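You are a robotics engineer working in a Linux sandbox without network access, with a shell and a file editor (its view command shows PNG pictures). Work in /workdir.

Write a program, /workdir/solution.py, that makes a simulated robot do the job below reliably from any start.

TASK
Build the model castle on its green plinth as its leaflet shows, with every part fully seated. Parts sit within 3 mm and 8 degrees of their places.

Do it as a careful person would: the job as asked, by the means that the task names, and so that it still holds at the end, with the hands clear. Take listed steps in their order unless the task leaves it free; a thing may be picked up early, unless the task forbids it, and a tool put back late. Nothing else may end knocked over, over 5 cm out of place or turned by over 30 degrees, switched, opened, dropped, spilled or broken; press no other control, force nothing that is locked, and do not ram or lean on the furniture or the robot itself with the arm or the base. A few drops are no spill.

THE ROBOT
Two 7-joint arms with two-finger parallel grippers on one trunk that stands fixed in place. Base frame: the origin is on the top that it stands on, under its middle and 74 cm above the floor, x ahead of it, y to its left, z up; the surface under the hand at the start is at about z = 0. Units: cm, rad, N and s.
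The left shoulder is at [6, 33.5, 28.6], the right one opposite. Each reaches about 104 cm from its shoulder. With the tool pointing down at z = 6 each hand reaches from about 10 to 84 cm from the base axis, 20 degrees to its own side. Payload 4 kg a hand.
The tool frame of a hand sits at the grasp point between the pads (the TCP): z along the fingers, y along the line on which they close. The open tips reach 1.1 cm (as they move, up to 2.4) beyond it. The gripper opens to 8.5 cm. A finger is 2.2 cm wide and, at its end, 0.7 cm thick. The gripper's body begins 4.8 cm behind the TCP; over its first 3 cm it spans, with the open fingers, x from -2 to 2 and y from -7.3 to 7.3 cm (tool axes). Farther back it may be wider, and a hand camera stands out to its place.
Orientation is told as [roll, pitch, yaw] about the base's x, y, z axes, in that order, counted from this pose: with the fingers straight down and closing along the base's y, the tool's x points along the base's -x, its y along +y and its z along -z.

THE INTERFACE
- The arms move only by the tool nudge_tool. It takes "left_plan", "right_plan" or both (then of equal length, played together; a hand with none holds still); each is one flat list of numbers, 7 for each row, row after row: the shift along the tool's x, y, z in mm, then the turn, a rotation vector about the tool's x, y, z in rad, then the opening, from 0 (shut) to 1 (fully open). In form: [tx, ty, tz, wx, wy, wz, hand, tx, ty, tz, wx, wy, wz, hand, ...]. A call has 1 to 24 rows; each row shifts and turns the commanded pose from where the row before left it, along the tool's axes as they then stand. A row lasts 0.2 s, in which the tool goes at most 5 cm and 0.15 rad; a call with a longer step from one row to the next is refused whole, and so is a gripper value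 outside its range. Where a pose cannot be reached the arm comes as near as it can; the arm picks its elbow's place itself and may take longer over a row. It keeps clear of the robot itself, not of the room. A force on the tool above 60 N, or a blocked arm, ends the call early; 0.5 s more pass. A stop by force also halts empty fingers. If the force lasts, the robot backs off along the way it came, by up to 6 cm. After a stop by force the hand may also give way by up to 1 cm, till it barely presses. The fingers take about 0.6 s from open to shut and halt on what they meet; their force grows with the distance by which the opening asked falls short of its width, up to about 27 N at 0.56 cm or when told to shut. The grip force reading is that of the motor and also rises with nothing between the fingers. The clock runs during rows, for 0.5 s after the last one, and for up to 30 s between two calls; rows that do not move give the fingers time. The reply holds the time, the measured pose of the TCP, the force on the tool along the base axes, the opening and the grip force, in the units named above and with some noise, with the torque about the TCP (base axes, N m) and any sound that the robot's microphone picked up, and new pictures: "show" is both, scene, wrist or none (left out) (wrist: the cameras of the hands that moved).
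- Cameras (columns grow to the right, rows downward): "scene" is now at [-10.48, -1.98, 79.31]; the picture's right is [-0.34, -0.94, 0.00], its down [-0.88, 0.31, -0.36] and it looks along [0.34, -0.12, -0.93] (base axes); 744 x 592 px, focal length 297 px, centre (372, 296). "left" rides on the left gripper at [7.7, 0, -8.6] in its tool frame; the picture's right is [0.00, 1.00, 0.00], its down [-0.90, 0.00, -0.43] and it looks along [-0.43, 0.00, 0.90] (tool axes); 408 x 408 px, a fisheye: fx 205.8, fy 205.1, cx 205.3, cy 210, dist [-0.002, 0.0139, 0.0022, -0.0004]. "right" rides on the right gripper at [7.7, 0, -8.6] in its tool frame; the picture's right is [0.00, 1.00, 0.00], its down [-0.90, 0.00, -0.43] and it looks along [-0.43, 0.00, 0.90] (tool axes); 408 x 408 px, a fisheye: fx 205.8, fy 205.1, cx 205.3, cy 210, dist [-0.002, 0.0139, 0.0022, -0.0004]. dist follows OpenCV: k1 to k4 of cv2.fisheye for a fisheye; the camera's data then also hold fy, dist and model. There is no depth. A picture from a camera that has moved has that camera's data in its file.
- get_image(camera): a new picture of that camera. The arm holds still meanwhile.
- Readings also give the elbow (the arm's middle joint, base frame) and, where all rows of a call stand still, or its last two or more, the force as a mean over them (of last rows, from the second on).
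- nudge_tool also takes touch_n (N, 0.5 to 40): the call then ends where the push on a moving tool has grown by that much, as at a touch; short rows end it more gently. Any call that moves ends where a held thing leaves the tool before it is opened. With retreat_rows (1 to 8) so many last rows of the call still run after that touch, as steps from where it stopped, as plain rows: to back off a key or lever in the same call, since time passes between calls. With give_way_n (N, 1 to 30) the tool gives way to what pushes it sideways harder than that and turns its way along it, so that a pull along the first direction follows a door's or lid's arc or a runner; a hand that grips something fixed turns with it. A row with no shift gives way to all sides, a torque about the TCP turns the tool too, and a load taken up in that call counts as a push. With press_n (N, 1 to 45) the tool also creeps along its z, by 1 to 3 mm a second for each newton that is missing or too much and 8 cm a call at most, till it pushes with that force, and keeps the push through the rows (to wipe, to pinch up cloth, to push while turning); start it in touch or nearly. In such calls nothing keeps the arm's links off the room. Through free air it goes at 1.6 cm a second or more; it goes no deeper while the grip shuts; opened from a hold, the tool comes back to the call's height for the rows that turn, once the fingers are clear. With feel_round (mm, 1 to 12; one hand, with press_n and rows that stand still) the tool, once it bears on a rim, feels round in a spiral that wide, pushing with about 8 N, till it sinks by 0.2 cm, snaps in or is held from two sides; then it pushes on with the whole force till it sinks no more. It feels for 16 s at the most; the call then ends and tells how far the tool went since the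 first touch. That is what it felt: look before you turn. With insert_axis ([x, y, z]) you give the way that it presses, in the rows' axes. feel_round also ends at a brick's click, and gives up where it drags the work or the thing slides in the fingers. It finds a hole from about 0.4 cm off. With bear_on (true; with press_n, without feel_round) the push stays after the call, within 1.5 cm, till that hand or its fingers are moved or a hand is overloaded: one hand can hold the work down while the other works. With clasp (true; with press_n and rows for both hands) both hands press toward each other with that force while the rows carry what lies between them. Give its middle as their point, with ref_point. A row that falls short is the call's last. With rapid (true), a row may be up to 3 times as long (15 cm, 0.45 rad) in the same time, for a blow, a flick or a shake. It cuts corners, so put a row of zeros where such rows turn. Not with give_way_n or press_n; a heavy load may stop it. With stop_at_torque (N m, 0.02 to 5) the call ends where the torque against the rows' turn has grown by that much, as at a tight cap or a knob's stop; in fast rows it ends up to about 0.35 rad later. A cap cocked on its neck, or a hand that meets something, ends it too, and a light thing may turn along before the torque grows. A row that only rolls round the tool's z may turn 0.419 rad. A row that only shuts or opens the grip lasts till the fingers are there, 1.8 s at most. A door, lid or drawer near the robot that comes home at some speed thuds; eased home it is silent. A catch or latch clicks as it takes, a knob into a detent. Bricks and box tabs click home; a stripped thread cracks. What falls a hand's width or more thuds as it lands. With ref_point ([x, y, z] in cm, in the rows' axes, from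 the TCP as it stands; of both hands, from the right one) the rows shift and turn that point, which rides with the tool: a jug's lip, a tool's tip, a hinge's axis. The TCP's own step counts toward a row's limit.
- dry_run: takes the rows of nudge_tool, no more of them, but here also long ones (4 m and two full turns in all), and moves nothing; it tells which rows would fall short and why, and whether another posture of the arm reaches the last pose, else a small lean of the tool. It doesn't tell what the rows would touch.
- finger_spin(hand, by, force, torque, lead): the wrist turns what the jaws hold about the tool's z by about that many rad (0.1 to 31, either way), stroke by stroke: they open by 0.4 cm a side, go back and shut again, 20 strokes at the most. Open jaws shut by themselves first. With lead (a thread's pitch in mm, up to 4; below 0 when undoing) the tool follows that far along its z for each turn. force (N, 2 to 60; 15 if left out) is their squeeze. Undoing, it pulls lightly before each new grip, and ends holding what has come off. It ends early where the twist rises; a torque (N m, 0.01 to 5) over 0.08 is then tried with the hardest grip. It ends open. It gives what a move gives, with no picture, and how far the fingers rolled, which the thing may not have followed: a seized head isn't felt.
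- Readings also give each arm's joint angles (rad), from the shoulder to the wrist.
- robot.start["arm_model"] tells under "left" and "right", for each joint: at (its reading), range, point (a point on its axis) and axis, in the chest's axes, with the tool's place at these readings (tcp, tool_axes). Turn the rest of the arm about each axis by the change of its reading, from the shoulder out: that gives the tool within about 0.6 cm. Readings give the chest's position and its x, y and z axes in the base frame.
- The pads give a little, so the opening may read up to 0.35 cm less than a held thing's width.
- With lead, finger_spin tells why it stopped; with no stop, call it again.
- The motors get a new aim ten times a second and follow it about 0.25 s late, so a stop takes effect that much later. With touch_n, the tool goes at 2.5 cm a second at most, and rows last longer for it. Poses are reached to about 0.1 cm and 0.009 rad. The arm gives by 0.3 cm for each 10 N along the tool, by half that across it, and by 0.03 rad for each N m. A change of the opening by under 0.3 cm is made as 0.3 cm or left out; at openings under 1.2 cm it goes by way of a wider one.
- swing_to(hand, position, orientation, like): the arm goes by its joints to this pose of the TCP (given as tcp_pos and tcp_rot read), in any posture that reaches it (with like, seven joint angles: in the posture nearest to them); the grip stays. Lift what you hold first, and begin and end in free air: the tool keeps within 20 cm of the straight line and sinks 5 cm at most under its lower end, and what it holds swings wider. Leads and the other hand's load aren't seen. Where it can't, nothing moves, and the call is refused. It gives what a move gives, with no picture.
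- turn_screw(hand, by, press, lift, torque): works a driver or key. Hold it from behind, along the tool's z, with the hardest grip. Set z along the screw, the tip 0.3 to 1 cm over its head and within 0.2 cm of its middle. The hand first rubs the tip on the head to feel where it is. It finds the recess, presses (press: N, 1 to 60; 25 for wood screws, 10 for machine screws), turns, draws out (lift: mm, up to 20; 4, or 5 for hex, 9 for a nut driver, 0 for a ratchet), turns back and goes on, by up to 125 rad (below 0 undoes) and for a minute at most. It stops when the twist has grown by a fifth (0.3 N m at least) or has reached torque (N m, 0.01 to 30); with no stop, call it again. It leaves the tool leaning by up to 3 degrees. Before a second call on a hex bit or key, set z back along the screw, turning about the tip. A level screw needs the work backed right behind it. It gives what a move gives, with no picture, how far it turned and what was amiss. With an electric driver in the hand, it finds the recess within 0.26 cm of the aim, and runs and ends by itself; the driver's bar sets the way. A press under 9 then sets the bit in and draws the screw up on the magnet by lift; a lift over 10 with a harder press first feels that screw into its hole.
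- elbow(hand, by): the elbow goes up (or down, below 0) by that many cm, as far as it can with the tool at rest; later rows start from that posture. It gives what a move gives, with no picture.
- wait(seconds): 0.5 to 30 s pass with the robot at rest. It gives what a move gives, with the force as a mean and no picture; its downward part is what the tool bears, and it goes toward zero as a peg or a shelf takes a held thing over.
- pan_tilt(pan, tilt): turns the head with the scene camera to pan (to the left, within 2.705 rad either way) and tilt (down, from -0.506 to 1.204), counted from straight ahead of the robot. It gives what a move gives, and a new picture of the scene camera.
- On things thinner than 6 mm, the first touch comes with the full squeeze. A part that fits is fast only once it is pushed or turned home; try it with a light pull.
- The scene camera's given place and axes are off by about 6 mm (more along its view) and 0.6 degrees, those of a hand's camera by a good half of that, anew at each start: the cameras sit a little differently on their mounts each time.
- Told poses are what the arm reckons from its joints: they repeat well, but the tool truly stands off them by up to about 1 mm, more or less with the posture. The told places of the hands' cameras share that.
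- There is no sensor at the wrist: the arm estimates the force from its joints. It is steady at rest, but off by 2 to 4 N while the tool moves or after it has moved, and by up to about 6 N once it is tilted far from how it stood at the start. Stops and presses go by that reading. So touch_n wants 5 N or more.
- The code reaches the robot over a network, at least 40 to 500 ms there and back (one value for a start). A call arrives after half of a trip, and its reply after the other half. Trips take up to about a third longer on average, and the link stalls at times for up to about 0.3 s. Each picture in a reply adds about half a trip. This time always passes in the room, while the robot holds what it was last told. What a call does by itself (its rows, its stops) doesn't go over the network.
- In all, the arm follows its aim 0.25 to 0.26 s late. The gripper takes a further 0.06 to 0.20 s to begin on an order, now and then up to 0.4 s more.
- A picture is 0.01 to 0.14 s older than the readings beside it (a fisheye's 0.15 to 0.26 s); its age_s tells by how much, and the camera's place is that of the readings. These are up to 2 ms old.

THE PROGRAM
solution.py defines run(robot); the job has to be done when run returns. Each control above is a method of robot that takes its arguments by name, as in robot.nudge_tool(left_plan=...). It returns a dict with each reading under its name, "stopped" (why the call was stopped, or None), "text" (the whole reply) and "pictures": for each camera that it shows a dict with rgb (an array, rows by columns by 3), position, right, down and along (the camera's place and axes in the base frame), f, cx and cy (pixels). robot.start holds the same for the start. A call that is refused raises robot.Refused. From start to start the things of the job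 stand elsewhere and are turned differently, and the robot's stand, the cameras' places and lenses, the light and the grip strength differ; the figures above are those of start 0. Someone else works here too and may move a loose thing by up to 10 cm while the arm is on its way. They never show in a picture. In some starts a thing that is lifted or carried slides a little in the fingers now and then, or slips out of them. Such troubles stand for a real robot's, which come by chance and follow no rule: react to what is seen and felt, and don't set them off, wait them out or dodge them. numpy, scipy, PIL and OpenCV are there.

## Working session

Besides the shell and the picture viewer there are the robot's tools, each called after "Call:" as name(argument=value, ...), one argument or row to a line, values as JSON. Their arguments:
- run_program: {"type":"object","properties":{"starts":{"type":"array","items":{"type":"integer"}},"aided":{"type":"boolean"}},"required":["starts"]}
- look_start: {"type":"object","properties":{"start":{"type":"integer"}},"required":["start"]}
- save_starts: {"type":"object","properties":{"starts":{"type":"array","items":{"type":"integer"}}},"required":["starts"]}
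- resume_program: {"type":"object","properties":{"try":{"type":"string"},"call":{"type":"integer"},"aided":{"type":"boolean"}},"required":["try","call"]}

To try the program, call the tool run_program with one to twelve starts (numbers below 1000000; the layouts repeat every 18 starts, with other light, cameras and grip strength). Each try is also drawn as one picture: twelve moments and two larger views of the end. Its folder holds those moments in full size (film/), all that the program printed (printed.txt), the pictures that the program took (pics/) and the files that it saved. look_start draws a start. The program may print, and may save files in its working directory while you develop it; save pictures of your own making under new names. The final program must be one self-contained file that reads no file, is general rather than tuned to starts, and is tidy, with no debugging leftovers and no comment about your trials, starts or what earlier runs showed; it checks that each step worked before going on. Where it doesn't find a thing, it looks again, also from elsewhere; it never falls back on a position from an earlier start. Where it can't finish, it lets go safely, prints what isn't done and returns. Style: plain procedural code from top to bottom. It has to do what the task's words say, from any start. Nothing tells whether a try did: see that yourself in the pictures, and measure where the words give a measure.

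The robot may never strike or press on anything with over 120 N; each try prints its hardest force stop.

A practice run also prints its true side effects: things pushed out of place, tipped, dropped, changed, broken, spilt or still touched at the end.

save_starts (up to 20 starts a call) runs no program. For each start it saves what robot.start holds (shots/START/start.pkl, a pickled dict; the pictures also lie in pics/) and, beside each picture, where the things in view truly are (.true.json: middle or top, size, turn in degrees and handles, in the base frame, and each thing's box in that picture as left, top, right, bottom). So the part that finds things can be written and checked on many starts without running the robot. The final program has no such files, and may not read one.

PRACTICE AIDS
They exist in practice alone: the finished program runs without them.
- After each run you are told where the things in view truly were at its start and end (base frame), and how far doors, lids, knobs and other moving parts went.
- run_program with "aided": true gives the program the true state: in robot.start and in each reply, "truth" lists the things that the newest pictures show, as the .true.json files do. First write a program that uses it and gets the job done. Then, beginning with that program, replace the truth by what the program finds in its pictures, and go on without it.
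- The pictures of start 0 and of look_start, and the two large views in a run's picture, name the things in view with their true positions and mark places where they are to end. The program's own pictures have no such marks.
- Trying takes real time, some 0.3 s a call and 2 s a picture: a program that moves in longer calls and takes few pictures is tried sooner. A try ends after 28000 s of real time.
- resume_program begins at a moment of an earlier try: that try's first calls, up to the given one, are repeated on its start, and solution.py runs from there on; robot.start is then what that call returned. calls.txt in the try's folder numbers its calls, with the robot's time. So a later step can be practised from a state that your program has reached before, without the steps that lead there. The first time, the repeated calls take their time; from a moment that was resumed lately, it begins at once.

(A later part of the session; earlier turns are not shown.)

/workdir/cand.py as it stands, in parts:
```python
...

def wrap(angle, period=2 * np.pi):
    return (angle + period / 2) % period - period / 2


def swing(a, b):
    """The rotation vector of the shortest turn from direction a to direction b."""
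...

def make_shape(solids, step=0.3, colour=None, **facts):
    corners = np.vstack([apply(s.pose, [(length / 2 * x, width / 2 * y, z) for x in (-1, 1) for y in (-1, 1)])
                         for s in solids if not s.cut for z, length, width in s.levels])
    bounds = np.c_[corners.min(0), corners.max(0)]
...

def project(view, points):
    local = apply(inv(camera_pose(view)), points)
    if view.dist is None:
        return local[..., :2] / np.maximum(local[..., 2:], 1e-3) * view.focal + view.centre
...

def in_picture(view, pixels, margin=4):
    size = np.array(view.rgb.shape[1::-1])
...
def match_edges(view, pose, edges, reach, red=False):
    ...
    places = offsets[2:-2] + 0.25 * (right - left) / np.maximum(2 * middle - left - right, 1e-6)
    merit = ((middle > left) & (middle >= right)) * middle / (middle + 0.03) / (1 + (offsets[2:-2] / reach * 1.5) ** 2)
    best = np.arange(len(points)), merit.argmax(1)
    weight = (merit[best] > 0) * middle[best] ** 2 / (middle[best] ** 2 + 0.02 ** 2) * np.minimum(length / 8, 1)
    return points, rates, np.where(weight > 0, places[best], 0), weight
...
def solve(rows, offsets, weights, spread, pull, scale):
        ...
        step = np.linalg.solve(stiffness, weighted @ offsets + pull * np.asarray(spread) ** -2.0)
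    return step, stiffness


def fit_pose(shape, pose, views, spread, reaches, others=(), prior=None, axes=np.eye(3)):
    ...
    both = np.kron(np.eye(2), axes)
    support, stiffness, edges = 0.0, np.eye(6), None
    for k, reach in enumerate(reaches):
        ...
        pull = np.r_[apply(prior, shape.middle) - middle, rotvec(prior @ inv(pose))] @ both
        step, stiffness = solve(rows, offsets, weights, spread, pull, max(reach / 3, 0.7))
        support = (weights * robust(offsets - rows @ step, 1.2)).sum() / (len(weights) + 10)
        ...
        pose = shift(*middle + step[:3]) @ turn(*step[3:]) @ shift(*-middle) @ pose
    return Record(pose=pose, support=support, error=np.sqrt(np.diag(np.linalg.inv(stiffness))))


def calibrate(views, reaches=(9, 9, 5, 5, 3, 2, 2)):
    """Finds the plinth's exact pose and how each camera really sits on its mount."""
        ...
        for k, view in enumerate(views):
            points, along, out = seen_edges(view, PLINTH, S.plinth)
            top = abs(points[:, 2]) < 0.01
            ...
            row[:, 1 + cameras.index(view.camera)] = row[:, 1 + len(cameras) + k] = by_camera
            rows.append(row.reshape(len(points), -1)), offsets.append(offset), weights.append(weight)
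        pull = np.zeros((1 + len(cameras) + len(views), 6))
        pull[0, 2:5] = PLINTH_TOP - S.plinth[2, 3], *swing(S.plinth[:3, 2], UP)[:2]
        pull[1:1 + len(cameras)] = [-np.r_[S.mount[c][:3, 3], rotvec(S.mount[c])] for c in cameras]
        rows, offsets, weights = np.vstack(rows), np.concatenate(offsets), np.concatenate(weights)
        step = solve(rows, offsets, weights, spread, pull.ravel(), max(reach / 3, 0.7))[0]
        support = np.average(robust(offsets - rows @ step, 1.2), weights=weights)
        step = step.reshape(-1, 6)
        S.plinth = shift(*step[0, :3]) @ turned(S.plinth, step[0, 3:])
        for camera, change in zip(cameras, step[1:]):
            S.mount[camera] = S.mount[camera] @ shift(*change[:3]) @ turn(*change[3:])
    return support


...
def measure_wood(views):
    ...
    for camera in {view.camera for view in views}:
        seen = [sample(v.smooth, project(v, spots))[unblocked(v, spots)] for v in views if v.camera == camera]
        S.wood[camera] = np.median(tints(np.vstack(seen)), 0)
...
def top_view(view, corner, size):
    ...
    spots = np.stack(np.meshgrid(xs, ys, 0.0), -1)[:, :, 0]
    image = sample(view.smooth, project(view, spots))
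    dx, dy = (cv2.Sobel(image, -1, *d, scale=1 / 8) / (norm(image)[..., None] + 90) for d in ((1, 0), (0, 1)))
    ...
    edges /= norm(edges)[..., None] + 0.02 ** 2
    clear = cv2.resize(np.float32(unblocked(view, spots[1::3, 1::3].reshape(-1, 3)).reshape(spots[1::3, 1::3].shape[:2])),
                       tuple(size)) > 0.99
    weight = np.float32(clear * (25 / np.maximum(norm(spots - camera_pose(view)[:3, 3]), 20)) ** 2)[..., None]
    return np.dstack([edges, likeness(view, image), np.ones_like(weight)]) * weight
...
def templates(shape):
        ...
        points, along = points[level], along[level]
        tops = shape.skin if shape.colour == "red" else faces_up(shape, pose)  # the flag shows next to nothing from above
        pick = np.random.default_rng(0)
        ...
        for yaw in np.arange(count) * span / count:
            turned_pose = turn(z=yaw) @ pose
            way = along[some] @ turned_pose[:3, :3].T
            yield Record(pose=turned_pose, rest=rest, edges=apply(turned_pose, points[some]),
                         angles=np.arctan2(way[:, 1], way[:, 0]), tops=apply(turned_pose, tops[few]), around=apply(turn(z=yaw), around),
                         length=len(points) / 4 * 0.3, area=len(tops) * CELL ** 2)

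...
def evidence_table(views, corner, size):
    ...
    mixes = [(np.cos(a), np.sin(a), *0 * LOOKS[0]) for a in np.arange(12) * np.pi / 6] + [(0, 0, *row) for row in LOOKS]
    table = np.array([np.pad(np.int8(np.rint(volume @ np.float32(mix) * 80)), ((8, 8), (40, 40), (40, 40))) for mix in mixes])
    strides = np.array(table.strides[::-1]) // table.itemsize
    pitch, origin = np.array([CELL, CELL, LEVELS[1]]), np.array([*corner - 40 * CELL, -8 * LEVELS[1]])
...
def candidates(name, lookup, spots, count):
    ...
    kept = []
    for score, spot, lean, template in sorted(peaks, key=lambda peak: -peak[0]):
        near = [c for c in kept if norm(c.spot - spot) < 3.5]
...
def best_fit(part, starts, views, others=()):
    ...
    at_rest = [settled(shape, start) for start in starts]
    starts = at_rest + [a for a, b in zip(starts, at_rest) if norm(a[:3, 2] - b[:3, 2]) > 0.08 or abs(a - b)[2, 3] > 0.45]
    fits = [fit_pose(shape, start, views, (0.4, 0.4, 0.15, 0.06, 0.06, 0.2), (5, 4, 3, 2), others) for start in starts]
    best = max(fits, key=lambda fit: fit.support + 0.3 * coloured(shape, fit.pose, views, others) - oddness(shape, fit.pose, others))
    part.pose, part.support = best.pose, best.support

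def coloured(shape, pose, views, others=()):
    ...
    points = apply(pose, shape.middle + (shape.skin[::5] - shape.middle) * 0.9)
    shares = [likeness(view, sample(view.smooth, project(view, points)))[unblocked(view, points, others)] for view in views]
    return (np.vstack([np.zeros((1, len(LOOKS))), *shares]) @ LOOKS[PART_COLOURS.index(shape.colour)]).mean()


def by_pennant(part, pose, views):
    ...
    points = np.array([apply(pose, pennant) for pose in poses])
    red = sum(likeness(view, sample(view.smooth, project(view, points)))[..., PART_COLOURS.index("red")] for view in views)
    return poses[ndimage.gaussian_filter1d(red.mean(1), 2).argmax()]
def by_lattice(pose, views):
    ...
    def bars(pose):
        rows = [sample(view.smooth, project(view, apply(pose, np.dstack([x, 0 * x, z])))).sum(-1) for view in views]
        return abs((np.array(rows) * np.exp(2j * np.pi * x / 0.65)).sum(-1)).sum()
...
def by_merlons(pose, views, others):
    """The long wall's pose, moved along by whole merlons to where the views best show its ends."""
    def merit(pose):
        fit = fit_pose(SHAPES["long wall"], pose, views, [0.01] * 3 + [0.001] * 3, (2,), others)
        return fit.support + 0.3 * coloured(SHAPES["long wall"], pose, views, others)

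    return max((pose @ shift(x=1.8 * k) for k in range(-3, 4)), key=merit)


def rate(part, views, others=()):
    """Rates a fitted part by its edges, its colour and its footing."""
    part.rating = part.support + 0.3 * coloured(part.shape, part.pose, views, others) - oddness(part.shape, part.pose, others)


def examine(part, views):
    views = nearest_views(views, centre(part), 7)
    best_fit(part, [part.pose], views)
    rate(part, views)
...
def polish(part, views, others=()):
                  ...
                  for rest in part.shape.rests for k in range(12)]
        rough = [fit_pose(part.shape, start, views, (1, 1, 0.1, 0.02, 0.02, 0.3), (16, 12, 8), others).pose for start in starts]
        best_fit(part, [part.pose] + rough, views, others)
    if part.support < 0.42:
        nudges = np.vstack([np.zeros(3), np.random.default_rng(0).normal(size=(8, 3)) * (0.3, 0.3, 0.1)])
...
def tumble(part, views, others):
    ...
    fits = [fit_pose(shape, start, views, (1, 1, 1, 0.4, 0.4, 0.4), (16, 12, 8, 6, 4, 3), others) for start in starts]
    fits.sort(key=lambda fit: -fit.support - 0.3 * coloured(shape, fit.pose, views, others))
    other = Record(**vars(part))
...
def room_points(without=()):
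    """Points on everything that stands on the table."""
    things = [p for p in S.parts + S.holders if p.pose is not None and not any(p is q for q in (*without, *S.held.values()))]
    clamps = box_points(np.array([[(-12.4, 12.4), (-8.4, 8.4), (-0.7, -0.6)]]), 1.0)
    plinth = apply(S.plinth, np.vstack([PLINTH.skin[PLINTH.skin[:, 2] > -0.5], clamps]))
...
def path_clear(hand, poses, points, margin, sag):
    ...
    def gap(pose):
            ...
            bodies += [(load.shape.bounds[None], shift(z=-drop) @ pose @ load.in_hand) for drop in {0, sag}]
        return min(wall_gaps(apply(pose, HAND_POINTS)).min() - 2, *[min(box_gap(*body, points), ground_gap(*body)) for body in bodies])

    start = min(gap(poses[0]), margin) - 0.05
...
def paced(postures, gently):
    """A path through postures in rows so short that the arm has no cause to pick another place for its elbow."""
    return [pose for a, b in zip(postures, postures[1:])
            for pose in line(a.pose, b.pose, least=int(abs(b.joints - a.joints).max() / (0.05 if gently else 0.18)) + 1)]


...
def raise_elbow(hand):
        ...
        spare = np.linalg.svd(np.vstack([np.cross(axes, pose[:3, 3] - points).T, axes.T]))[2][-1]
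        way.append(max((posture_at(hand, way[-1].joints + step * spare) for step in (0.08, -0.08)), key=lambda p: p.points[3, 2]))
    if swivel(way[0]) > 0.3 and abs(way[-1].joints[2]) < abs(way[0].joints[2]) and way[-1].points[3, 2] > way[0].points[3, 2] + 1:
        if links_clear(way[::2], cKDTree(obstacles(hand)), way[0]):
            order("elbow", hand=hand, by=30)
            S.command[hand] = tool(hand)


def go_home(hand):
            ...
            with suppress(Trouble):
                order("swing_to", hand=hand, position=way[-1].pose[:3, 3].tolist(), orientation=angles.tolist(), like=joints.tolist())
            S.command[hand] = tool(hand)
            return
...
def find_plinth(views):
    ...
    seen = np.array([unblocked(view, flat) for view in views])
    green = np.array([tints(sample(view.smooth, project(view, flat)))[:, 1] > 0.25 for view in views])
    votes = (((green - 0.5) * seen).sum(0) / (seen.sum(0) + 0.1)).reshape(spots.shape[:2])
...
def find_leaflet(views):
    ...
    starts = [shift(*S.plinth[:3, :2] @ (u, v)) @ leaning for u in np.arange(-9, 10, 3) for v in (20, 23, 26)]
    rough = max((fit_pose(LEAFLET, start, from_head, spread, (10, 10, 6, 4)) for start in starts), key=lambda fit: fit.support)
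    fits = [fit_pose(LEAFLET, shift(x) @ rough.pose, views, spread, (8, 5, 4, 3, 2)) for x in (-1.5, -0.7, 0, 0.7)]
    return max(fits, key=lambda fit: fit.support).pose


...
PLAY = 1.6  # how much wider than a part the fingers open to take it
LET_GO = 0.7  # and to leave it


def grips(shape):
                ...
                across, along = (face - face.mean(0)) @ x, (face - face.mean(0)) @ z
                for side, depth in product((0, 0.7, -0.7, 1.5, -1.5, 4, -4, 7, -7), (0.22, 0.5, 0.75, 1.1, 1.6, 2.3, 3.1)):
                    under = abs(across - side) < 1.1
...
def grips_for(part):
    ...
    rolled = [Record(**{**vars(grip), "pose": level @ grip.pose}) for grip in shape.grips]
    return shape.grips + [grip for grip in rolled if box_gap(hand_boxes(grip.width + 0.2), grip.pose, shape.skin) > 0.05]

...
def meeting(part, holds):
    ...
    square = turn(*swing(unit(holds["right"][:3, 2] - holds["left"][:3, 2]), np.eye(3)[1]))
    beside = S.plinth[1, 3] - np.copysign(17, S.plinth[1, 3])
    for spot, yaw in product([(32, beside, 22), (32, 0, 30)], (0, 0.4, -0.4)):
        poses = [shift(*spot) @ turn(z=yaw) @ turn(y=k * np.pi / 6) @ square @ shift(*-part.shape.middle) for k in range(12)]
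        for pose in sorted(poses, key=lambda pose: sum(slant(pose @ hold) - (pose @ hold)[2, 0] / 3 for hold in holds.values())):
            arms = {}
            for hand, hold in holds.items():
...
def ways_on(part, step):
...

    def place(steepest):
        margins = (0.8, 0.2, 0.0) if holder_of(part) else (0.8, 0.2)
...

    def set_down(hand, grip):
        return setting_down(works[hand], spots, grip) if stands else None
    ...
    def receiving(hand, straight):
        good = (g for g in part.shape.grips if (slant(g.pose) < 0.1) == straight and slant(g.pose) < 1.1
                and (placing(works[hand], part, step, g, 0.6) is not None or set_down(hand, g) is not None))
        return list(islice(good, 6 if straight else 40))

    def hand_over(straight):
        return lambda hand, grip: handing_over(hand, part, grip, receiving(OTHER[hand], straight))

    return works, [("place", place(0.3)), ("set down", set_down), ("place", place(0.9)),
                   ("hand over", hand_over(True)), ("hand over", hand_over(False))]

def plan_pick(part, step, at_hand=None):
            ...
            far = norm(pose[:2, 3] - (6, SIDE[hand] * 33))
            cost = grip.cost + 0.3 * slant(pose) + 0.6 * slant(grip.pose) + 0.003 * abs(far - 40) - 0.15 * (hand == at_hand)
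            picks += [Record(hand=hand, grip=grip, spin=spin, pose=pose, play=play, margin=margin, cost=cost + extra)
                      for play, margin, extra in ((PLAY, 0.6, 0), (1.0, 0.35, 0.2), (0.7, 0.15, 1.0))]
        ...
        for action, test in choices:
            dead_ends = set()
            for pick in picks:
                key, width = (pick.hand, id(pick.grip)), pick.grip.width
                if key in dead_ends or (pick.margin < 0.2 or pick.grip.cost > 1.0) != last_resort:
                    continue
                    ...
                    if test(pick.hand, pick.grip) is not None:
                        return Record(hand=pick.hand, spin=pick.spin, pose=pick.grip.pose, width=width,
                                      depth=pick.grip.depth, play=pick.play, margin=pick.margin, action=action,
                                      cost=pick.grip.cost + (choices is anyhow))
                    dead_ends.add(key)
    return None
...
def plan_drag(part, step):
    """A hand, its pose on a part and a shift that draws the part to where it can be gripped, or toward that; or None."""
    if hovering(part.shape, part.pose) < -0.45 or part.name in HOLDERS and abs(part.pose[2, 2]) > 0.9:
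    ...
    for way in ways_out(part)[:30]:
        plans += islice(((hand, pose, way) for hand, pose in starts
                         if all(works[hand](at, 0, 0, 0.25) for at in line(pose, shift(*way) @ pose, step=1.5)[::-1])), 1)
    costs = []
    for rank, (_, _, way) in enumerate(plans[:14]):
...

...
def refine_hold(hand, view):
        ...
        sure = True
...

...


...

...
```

```bash
cd /workdir && python3 - <<'E'
import sys; sys.path.insert(0,'/workdir')
from ed import *
sub('00',('''def wrap(angle, period=2 * np.pi):
    return (angle + period / 2) % period - period / 2


''',''))
sub('/workdir/devrun.py',("def truth_of(part,pose):","def wrap(a,p=2*np.pi): return (a+p/2)%p-p/2\ndef truth_of(part,pose):"))
sub('10',('''def make_shape(solids, step=0.3, colour=None, **facts):
''','''def make_shape(solids, step=0.3, colour=None, **facts):
    """A shape with its voxels, its edges and points on its skin."""
'''))
sub('20',('''def project(view, points):
''','''def project(view, points):
    """The pixels at which a view shows points."""
'''),
('''    return step, stiffness
''','''    return step
'''),
('''    support, stiffness, edges = 0.0, np.eye(6), None''','''    support, edges = 0.0, None'''),
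('''        step, stiffness = solve(''','''        step = solve('''),
('''support=support, error=np.sqrt(np.diag(np.linalg.inv(stiffness))))''','''support=support)'''),
('''points, along, out = seen_edges(view, PLINTH, S.plinth)''','''points, along, _ = seen_edges(view, PLINTH, S.plinth)'''),
('''            rows.append(row.reshape(len(points), -1)), offsets.append(offset), weights.append(weight)
''','''            rows.append(row.reshape(len(points), -1))
            offsets.append(offset)
            weights.append(weight)
'''),
('''        step = solve(rows, offsets, weights, spread, pull.ravel(), max(reach / 3, 0.7))[0]
        support = np.average(robust(offsets - rows @ step, 1.2), weights=weights)
        step = step.reshape(-1, 6)
''','''        step = solve(rows, offsets, weights, spread, pull.ravel(), max(reach / 3, 0.7)).reshape(-1, 6)
'''),
('''@ turn(*change[3:])
    return support
''','''@ turn(*change[3:])
'''))
sub('30',('''    clear = cv2.resize(np.float32(unblocked(view, spots[1::3, 1::3].reshape(-1, 3)).reshape(spots[1::3, 1::3].shape[:2])),
                       tuple(size)) > 0.99
''','''    coarse = spots[1::3, 1::3]
    clear = cv2.resize(np.float32(unblocked(view, coarse.reshape(-1, 3)).reshape(coarse.shape[:2])), tuple(size)) > 0.99
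'''),
('''faces_up(shape, pose)  # the flag shows next to nothing from above''','''faces_up(shape, pose)  # a flag shows little from above'''),
('''            yield Record(pose=turned_pose, rest=rest, edges=apply(turned_pose, points[some]),
                         angles=np.arctan2(way[:, 1], way[:, 0]), tops=apply(turned_pose, tops[few]), around=apply(turn(z=yaw), around),
''','''            yield Record(pose=turned_pose, edges=apply(turned_pose, points[some]), angles=np.arctan2(way[:, 1], way[:, 0]),
                         tops=apply(turned_pose, tops[few]), around=apply(turn(z=yaw), around),
'''.replace('turned_pose','at')),
('''            turned_pose = turn(z=yaw) @ pose
            way = along[some] @ turned_pose[:3, :3].T
''','''            at = turn(z=yaw) @ pose
            way = along[some] @ at[:3, :3].T
'''),
('''    table = np.array([np.pad(np.int8(np.rint(volume @ np.float32(mix) * 80)), ((8, 8), (40, 40), (40, 40))) for mix in mixes])
''','''    border = (8, 8), (40, 40), (40, 40)
    table = np.array([np.pad(np.int8(np.rint(volume @ np.float32(mix) * 80)), border) for mix in mixes])
'''),
('''    for score, spot, lean, template in sorted(''','''    for _, spot, lean, template in sorted('''),
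('''    starts = at_rest + [a for a, b in zip(starts, at_rest) if norm(a[:3, 2] - b[:3, 2]) > 0.08 or abs(a - b)[2, 3] > 0.45]
    fits = [fit_pose(shape, start, views, (0.4, 0.4, 0.15, 0.06, 0.06, 0.2), (5, 4, 3, 2), others) for start in starts]
    best = max(fits, key=lambda fit: fit.support + 0.3 * coloured(shape, fit.pose, views, others) - oddness(shape, fit.pose, others))
''','''    propped = [a for a, b in zip(starts, at_rest) if norm(a[:3, 2] - b[:3, 2]) > 0.08 or abs(a - b)[2, 3] > 0.45]
    fits = [fit_pose(shape, start, views, (0.4, 0.4, 0.15, 0.06, 0.06, 0.2), (5, 4, 3, 2), others)
            for start in at_rest + propped]
    best = max(fits, key=lambda fit: merit(shape, fit, views, others) - oddness(shape, fit.pose, others))
'''),
('''    shares = [likeness(view, sample(view.smooth, project(view, points)))[unblocked(view, points, others)] for view in views]
    return (np.vstack([np.zeros((1, len(LOOKS))), *shares]) @ LOOKS[PART_COLOURS.index(shape.colour)]).mean()
''','''    shares = [likeness(view, colours_at(view, points))[unblocked(view, points, others)] for view in views]
    return (np.vstack([np.zeros((1, len(LOOKS))), *shares]) @ LOOKS[PART_COLOURS.index(shape.colour)]).mean()


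def merit(shape, fit, views, others=()):
    """How well a fit agrees with the views, in its edges and in its colour."""
    return fit.support + 0.3 * coloured(shape, fit.pose, views, others)
'''),
('''sum(likeness(view, sample(view.smooth, project(view, points)))[''','''sum(likeness(view, colours_at(view, points))['''),
('''[sample(v.smooth, project(v, spots))[unblocked(v, spots)] for v in views if v.camera == camera]''','''[colours_at(view, spots)[unblocked(view, spots)] for view in views if view.camera == camera]'''),
('''    image = sample(view.smooth, project(view, spots))''','''    image = colours_at(view, spots)'''),
('''[sample(view.smooth, project(view, apply(pose, np.dstack([x, 0 * x, z])))).sum(-1) for view in views]''','''[colours_at(view, apply(pose, np.dstack([x, 0 * x, z]))).sum(-1) for view in views]'''),
('''    def merit(pose):
        fit = fit_pose(SHAPES["long wall"], pose, views, [0.01] * 3 + [0.001] * 3, (2,), others)
        return fit.support + 0.3 * coloured(SHAPES["long wall"], pose, views, others)

    return max((pose @ shift(x=1.8 * k) for k in range(-3, 4)), key=merit)
''','''    shape, spread = SHAPES["long wall"], [0.01] * 3 + [0.001] * 3
    fits = [fit_pose(shape, pose @ shift(x=1.8 * k), views, spread, (2,), others) for k in range(-3, 4)]
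    return max(fits, key=lambda fit: merit(shape, fit, views, others)).pose
'''),
('''part.support + 0.3 * coloured(part.shape, part.pose, views, others) - oddness''','''merit(part.shape, part, views, others) - oddness'''),
('''def examine(part, views):
''','''def examine(part, views):
    """Fits and rates a rough find."""
'''),
('''        rough = [fit_pose(part.shape, start, views, (1, 1, 0.1, 0.02, 0.02, 0.3), (16, 12, 8), others).pose for start in starts]
''','''        rough = [fit_pose(part.shape, start, views, (1, 1, 0.1, 0.02, 0.02, 0.3), (16, 12, 8), others).pose
                 for start in starts]
'''),
('''key=lambda fit: -fit.support - 0.3 * coloured(shape, fit.pose, views, others))''','''key=lambda fit: -merit(shape, fit, views, others))'''))
sub('20',('''def in_picture(''','''def colours_at(view, points):
    return sample(view.smooth, project(view, points))


def in_picture('''))
sub('40',('''    things = [p for p in S.parts + S.holders if p.pose is not None and not any(p is q for q in (*without, *S.held.values()))]
''','''    without = (*without, *S.held.values())
    things = [p for p in S.parts + S.holders if p.pose is not None and not any(p is q for q in without)]
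'''),
('''        return min(wall_gaps(apply(pose, HAND_POINTS)).min() - 2, *[min(box_gap(*body, points), ground_gap(*body)) for body in bodies])
''','''        to_walls = wall_gaps(apply(pose, HAND_POINTS)).min() - 2
        return min(to_walls, *[min(box_gap(*body, points), ground_gap(*body)) for body in bodies])
'''),
('''    return [pose for a, b in zip(postures, postures[1:])
            for pose in line(a.pose, b.pose, least=int(abs(b.joints - a.joints).max() / (0.05 if gently else 0.18)) + 1)]
''','''    most = 0.05 if gently else 0.18
    return [pose for a, b in zip(postures, postures[1:])
            for pose in line(a.pose, b.pose, least=int(abs(b.joints - a.joints).max() / most) + 1)]
'''),
('''        way.append(max((posture_at(hand, way[-1].joints + step * spare) for step in (0.08, -0.08)), key=lambda p: p.points[3, 2]))
    if swivel(way[0]) > 0.3 and abs(way[-1].joints[2]) < abs(way[0].joints[2]) and way[-1].points[3, 2] > way[0].points[3, 2] + 1:
        if links_clear(way[::2], cKDTree(obstacles(hand)), way[0]):
            dbg('elbow', hand, joints_of(hand))
            order("elbow", hand=hand, by=30)
            S.command[hand] = tool(hand)
''','''        both_ways = [posture_at(hand, way[-1].joints + step * spare) for step in (0.08, -0.08)]
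        way.append(max(both_ways, key=lambda posture: posture.points[3, 2]))
    now, top = way[0], way[-1]
    better = abs(top.joints[2]) < abs(now.joints[2]) and top.points[3, 2] > now.points[3, 2] + 1
    if swivel(now) > 0.3 and better and links_clear(way[::2], cKDTree(obstacles(hand)), now):
        dbg('elbow', hand, joints_of(hand))
        order("elbow", hand=hand, by=30)
        S.command[hand] = tool(hand)
'''),
('''position=way[-1].pose[:3, 3].tolist(), orientation=angles.tolist(), like=joints.tolist())''','''position=way[-1].pose[:3, 3].tolist(), orientation=angles.tolist(),
                      like=joints.tolist())'''))
sub('50',('''    rough = max((fit_pose(LEAFLET, start, from_head, spread, (10, 10, 6, 4)) for start in starts), key=lambda fit: fit.support)
    fits = [fit_pose(LEAFLET, shift(x) @ rough.pose, views, spread, (8, 5, 4, 3, 2)) for x in (-1.5, -0.7, 0, 0.7)]
    return max(fits, key=lambda fit: fit.support).pose
''','''    rough = best_supported(LEAFLET, starts, from_head, spread, (10, 10, 6, 4)).pose
    starts = [shift(x) @ rough for x in (-1.5, -0.7, 0, 0.7)]
    return best_supported(LEAFLET, starts, views, spread, (8, 5, 4, 3, 2)).pose
'''),
('''tints(sample(view.smooth, project(view, flat)))''','''tints(colours_at(view, flat))'''))
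sub('20',('''def calibrate(''','''def best_supported(shape, starts, *details):
    """The best of the fits from several poses."""
    return max((fit_pose(shape, start, *details) for start in starts), key=lambda fit: fit.support)


def calibrate('''))
sub('60',('''LET_GO = 0.7  # and to leave it
''','''LET_GO = 0.7  # and to leave it
GRIP_DEPTHS = (0.22, 0.5, 0.75, 1.1, 1.6, 2.3, 3.1)  # how far the finger tips may reach over a part
'''),
(''', (0.22, 0.5, 0.75, 1.1, 1.6, 2.3, 3.1)):''',''', GRIP_DEPTHS):'''),
('''    return shape.grips + [grip for grip in rolled if box_gap(hand_boxes(grip.width + 0.2), grip.pose, shape.skin) > 0.05]''',
'''    return shape.grips + [g for g in rolled if box_gap(hand_boxes(g.width + 0.2), g.pose, shape.skin) > 0.05]'''),
('''    beside = S.plinth[1, 3] - np.copysign(17, S.plinth[1, 3])
''','''    square = square @ shift(*-part.shape.middle)
    beside = S.plinth[1, 3] - np.copysign(17, S.plinth[1, 3])
'''),
('''@ square @ shift(*-part.shape.middle) for k in range(12)]
        for pose in sorted(poses, key=lambda pose: sum(slant(pose @ hold) - (pose @ hold)[2, 0] / 3 for hold in holds.values())):
''','''@ square for k in range(12)]
        poses.sort(key=lambda pose: sum(slant(pose @ hold) - (pose @ hold)[2, 0] / 3 for hold in holds.values()))
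        for pose in poses:
'''),
('''            cost = grip.cost + 0.3 * slant(pose) + 0.6 * slant(grip.pose) + 0.003 * abs(far - 40) - 0.15 * (hand == at_hand)
''','''            cost = (grip.cost + 0.3 * slant(pose) + 0.6 * slant(grip.pose) + 0.003 * abs(far - 40)
                    - 0.15 * (hand == at_hand))
'''),
('''                        return Record(hand=pick.hand, spin=pick.spin, pose=pick.grip.pose, width=width,
                                      depth=pick.grip.depth, play=pick.play, margin=pick.margin, action=action,
''','''                        dbg('plan', action, quiet=True)
                        return Record(hand=pick.hand, spin=pick.spin, pose=pick.grip.pose, width=width,
                                      depth=pick.grip.depth, play=pick.play, margin=pick.margin,
'''),
('''            dead_ends = set()
            for pick in picks:
                key, width = (pick.hand, id(pick.grip)), pick.grip.width
                if key in dead_ends or''','''            useless = set()
            for pick in picks:
                key, width = (pick.hand, id(pick.grip)), pick.grip.width
                if key in useless or'''),
('''                    dead_ends.add(key)''','''                    useless.add(key)'''),
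('''    """A hand, its pose on a part and a shift that draws the part to where it can be gripped, or toward that; or None."""''',
'''    """A hand, its pose on a part and a shift that draws the part toward where it can be gripped; or None."""'''),
('''        plans += islice(((hand, pose, way) for hand, pose in starts
                         if all(works[hand](at, 0, 0, 0.25) for at in line(pose, shift(*way) @ pose, step=1.5)[::-1])), 1)
''','''        for hand, pose in starts:
            if all(works[hand](at, 0, 0, 0.25) for at in line(pose, shift(*way) @ pose, step=1.5)[::-1]):
                plans.append((hand, pose, way))
                break
'''))
sub('70',('''SMALL_SLIDES = [(0, 0, 0), (0.5, 0, 0), (-0.5, 0, 0), (0, 0.5, 0), (0, 1.0, 0), (0, -0.4, 0), (0, 0, 0.17), (0, 0, -0.17)]''',
'''SMALL_SLIDES = [(0, 0, 0), (0.5, 0, 0), (-0.5, 0, 0), (0, 0.5, 0), (0, 1.0, 0), (0, -0.4, 0),
                (0, 0, 0.17), (0, 0, -0.17)]'''),
('''key=lambda fit: fit.support + 0.3 * coloured(part.shape, fit.pose, views, others))''','''key=lambda fit: merit(part.shape, fit, views, others))'''),
('''    apart = np.median(norm(project(view, apply(free.pose, part.shape.skin)) - project(view, apply(near.pose, part.shape.skin))))
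''','''    pixels = [project(view, apply(fit.pose, part.shape.skin)) for fit in (near, free)]
    apart = np.median(norm(pixels[1] - pixels[0]))
'''),
('''[0], np.arange(-0.6, 2.8, 0.08), np.arange(-0.3, 0.31, 0.02))''','''[0], np.arange(-0.6, 2.8, 0.08),
                       np.arange(-0.3, 0.31, 0.02))'''),
('''"""Goes from the stand-off to a grip on a part, or on till the tips all but touch the ground, and shuts the fingers."""''',
'''"""Goes from the stand-off to a grip on a part, or on till the tips all but touch the ground, and grips."""'''),
('''    starts = [seat, shift(z=0.6) @ seat] + [seat @ shift(z=0.3) @ turn(*lean) for lean in np.vstack([np.eye(3), -np.eye(3)]) * 0.12]
''','''    leans = np.vstack([np.eye(3), -np.eye(3)]) * 0.12
    starts = [seat, shift(z=0.6) @ seat] + [seat @ shift(z=0.3) @ turn(*lean) for lean in leans]
'''),
('''    return max((fit_pose(shape, start, views, spread, (5, 4, 3, 2), others) for start in starts), key=lambda fit: fit.support)''',
'''    return best_supported(shape, starts, views, spread, (5, 4, 3, 2), others)'''))
sub('90',('''last_seen=None, searches=0, misses=0) for name, *_ in STEPS]''','''last_seen=None, searches=0, misses=0)
               for name, *_ in STEPS]'''),
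('''    needed = not any(p.name == STEPS[step][0] and p.pose is not None for p in loose_parts())
    return next((p for p in loose_parts() if p.pose is None and p.searches < (5 if needed and p.name == STEPS[step][0] else 2)), None)
''','''    name = STEPS[step][0]
    needed = not any(p.name == name and p.pose is not None for p in loose_parts())
    lost = (p for p in loose_parts() if p.pose is None and p.searches < (5 if needed and p.name == name else 2))
    return next(lost, None)
'''),
("dbg('pick', pick.hand, pick.action, ","dbg('pick', pick.hand, LAST[0], "),
('''def run(robot):
''','''def run(robot):
    """Finds the parts, builds the castle and tells what isn't done."""
'''))
sub('/workdir/devrun.py',("def dbg(*a,show=None):\n    global _f\n","LAST=[None]\ndef dbg(*a,show=None,quiet=False):\n    global _f\n    if quiet: LAST[0]=a[1]; return\n"))
sub('/workdir/plantest.py',("D.dbg=lambda *a,**k:None","D.dbg=lambda *a,**k:LAST.__setitem__(0,a[1]) if k.get('quiet') else None"),("        if P is None:","        if P: P.action=LAST[0]\n        if P is None:"))
E
cat > lint.py <<'E'
import build,ast,collections,re,subprocess
s=build.source().rstrip()+'\n'; open('cand.py','w').write(s); L=s.split('\n'); print(len(L),'lines')
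t=ast.parse(s)
names=collections.Counter(n.id for n in ast.walk(t) if isinstance(n,ast.Name) and isinstance(n.ctx,ast.Load))
import builtins
top={n.name for n in t.body if isinstance(n,(ast.FunctionDef,ast.ClassDef))}|{m.id for n in t.body if isinstance(n,ast.Assign) for m in ast.walk(n.targets[0]) if isinstance(m,ast.Name)}|{a.asname or a.name for n in t.body if isinstance(n,(ast.Import,ast.ImportFrom)) for a in n.names}
for n in t.body:
    if isinstance(n,ast.FunctionDef):
        if not names[n.name] and n.name!='run': print('unused fn',n.name)
        loads={m.id for m in ast.walk(n) if isinstance(m,ast.Name) and isinstance(m.ctx,ast.Load)}
        stores={m.id for m in ast.walk(n) if isinstance(m,ast.Name) and isinstance(m.ctx,ast.Store)}|{m.arg for m in ast.walk(n) if isinstance(m,ast.arg)}|{m.name for m in ast.walk(n) if isinstance(m,(ast.FunctionDef,ast.ExceptHandler)) and m is not n}
        for x in stores-loads-{'_',None}: print('unused var',n.name,x)
        for x in loads-stores-top-set(dir(builtins)): print('UNDEFINED',n.name,x)
        called={m.func.id for m in ast.walk(n) if isinstance(m,ast.Call) and isinstance(m.func,ast.Name)}
        for x in stores&top&called: print('shadow+call',n.name,x)
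    elif isinstance(n,ast.Assign):
        for m in ast.walk(n.targets[0]):
            if isinstance(m,ast.Name) and not names[m.id]: print('unused const',m.id)
attrs=collections.Counter(n.attr for n in ast.walk(t) if isinstance(n,ast.Attribute) and isinstance(n.ctx,ast.Load))
for n in ast.walk(t):
    if isinstance(n,ast.Call) and getattr(n.func,'id','')=='Record':
        for k in n.keywords:
            if k.arg and not attrs[k.arg]: print('unused field',k.arg,n.lineno)
for i,l in enumerate(L):
    if len(l)>120: print(i+1,len(l),l.strip()[:60])
if '\n\n\n\n' in s: print('3 blank lines')
E
python3 lint.py; grep -n "calibrate(" *.py src/*.py | grep -v "^cand\|^sol_\|^t[0-9]" | head
```

```text
2410 lines
unused var evidence level
shadow+call ways_on hand_over
shadow+call ways_on set_down
src/20_edges.py:186:def calibrate(views, reaches=(9, 9, 5, 5, 3, 2, 2)):
src/90_main.py:40:    calibrate(close + views)
```

```bash
cd /workdir && python3 - <<'E'
import sys; sys.path.insert(0,'/workdir')
from ed import *
sub('20',('''    merit = ((middle > left) & (middle >= right)) * middle / (middle + 0.03) / (1 + (offsets[2:-2] / reach * 1.5) ** 2)
    best = np.arange(len(points)), merit.argmax(1)
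    weight = (merit[best] > 0)''','''    peaks = ((middle > left) & (middle >= right)) * middle / (middle + 0.03) / (1 + (offsets[2:-2] / reach * 1.5) ** 2)
    best = np.arange(len(points)), peaks.argmax(1)
    weight = (peaks[best] > 0)'''))
sub('60',('    def place(steepest):','    def can_place(steepest):'),('    def set_down(hand, grip):','    def can_set_down(hand, grip):'),
('or set_down(hand, g) is not None','or can_set_down(hand, g) is not None'),('    def hand_over(straight):','    def can_hand_over(straight):'),
('''[("place", place(0.3)), ("set down", set_down), ("place", place(0.9)),
                   ("hand over", hand_over(True)), ("hand over", hand_over(False))]''','''[("place", can_place(0.3)), ("set down", can_set_down), ("place", can_place(0.9)),
                   ("hand over", can_hand_over(True)), ("hand over", can_hand_over(False))]'''))
E
python3 lint.py; cat findtest.py | head -30
```

```text
2410 lines
unused var evidence level
from devrun import *
import devrun as D
for sh in SHAPES.values(): sh.templates=list(templates(sh))
S.robot_points=robot_points()
def dist(sh,p,q):
    N=sh.turns*(5 if sh.turns>4 else 1); k=np.arange(N)*2*np.pi/N; C=sh.bounds[[0,1,2],CORNERS]
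    return min(norm(apply(p@turn(z=a),C)-apply(q,C)).mean() for a in k)
for s in map(int,sys.argv[1:]):
    V=D._load(s); t=time.time()
    C=find_parts(Counter(n for n,p in REF[s]),V,S.plinth[:2,3]-(32,56),(66,112)); out=[]
    for c in C:
        d=min(dist(c.shape,c.pose,p) for n,p in REF[s] if n==c.name)
        if d>.35 or c.rating<.52 or c.name=='flag': out.append('%s d%.1f r%.2f s%.2f'%(c.name,d,c.rating,c.support))
    pickle.dump([(c.name,c.pose) for c in C],open('cache/found%d.pkl'%s,'wb'))
    print(s,round(time.time()-t),len(C),'; '.join(out),flush=True)
```

```bash
cd /workdir && (timeout 560 python3 findtest.py 0 1 2 3 4 5 6 7 8 > pt_a.txt 2>&1 & timeout 560 python3 findtest.py 9 10 11 12 13 14 15 16 17 > pt_b.txt 2>&1; wait); cat pt_a.txt pt_b.txt | cut -c1-250
```

```text
0 54 15 flag d0.3 r0.71 s0.32
1 42 15 flag d0.2 r0.67 s0.31
2 48 15 roof d0.4 r0.89 s0.60; flag d0.3 r0.72 s0.33
3 42 15 keep d0.9 r0.69 s0.50; flag d0.2 r0.67 s0.31; battlement d0.1 r0.49 s0.39
4 33 15 flag d0.1 r0.71 s0.33
5 40 15 flag d0.2 r0.72 s0.34
6 37 15 flag d0.3 r0.73 s0.36
7 42 15 flag d0.2 r0.68 s0.32; battlement d0.2 r0.52 s0.41
8 42 15 flag d0.2 r0.70 s0.33
9 42 15 flag d0.2 r0.71 s0.33
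10 36 15 flag d0.3 r0.74 s0.35
11 45 15 flag d0.3 r0.67 s0.30
12 36 15 flag d0.1 r0.72 s0.34
13 52 15 flag d0.2 r0.68 s0.30
14 35 15 flag d0.2 r0.72 s0.33
15 34 15 flag d0.2 r0.69 s0.31
16 43 15 flag d0.3 r0.68 s0.29
17 54 15 flag d0.2 r0.68 s0.31
```

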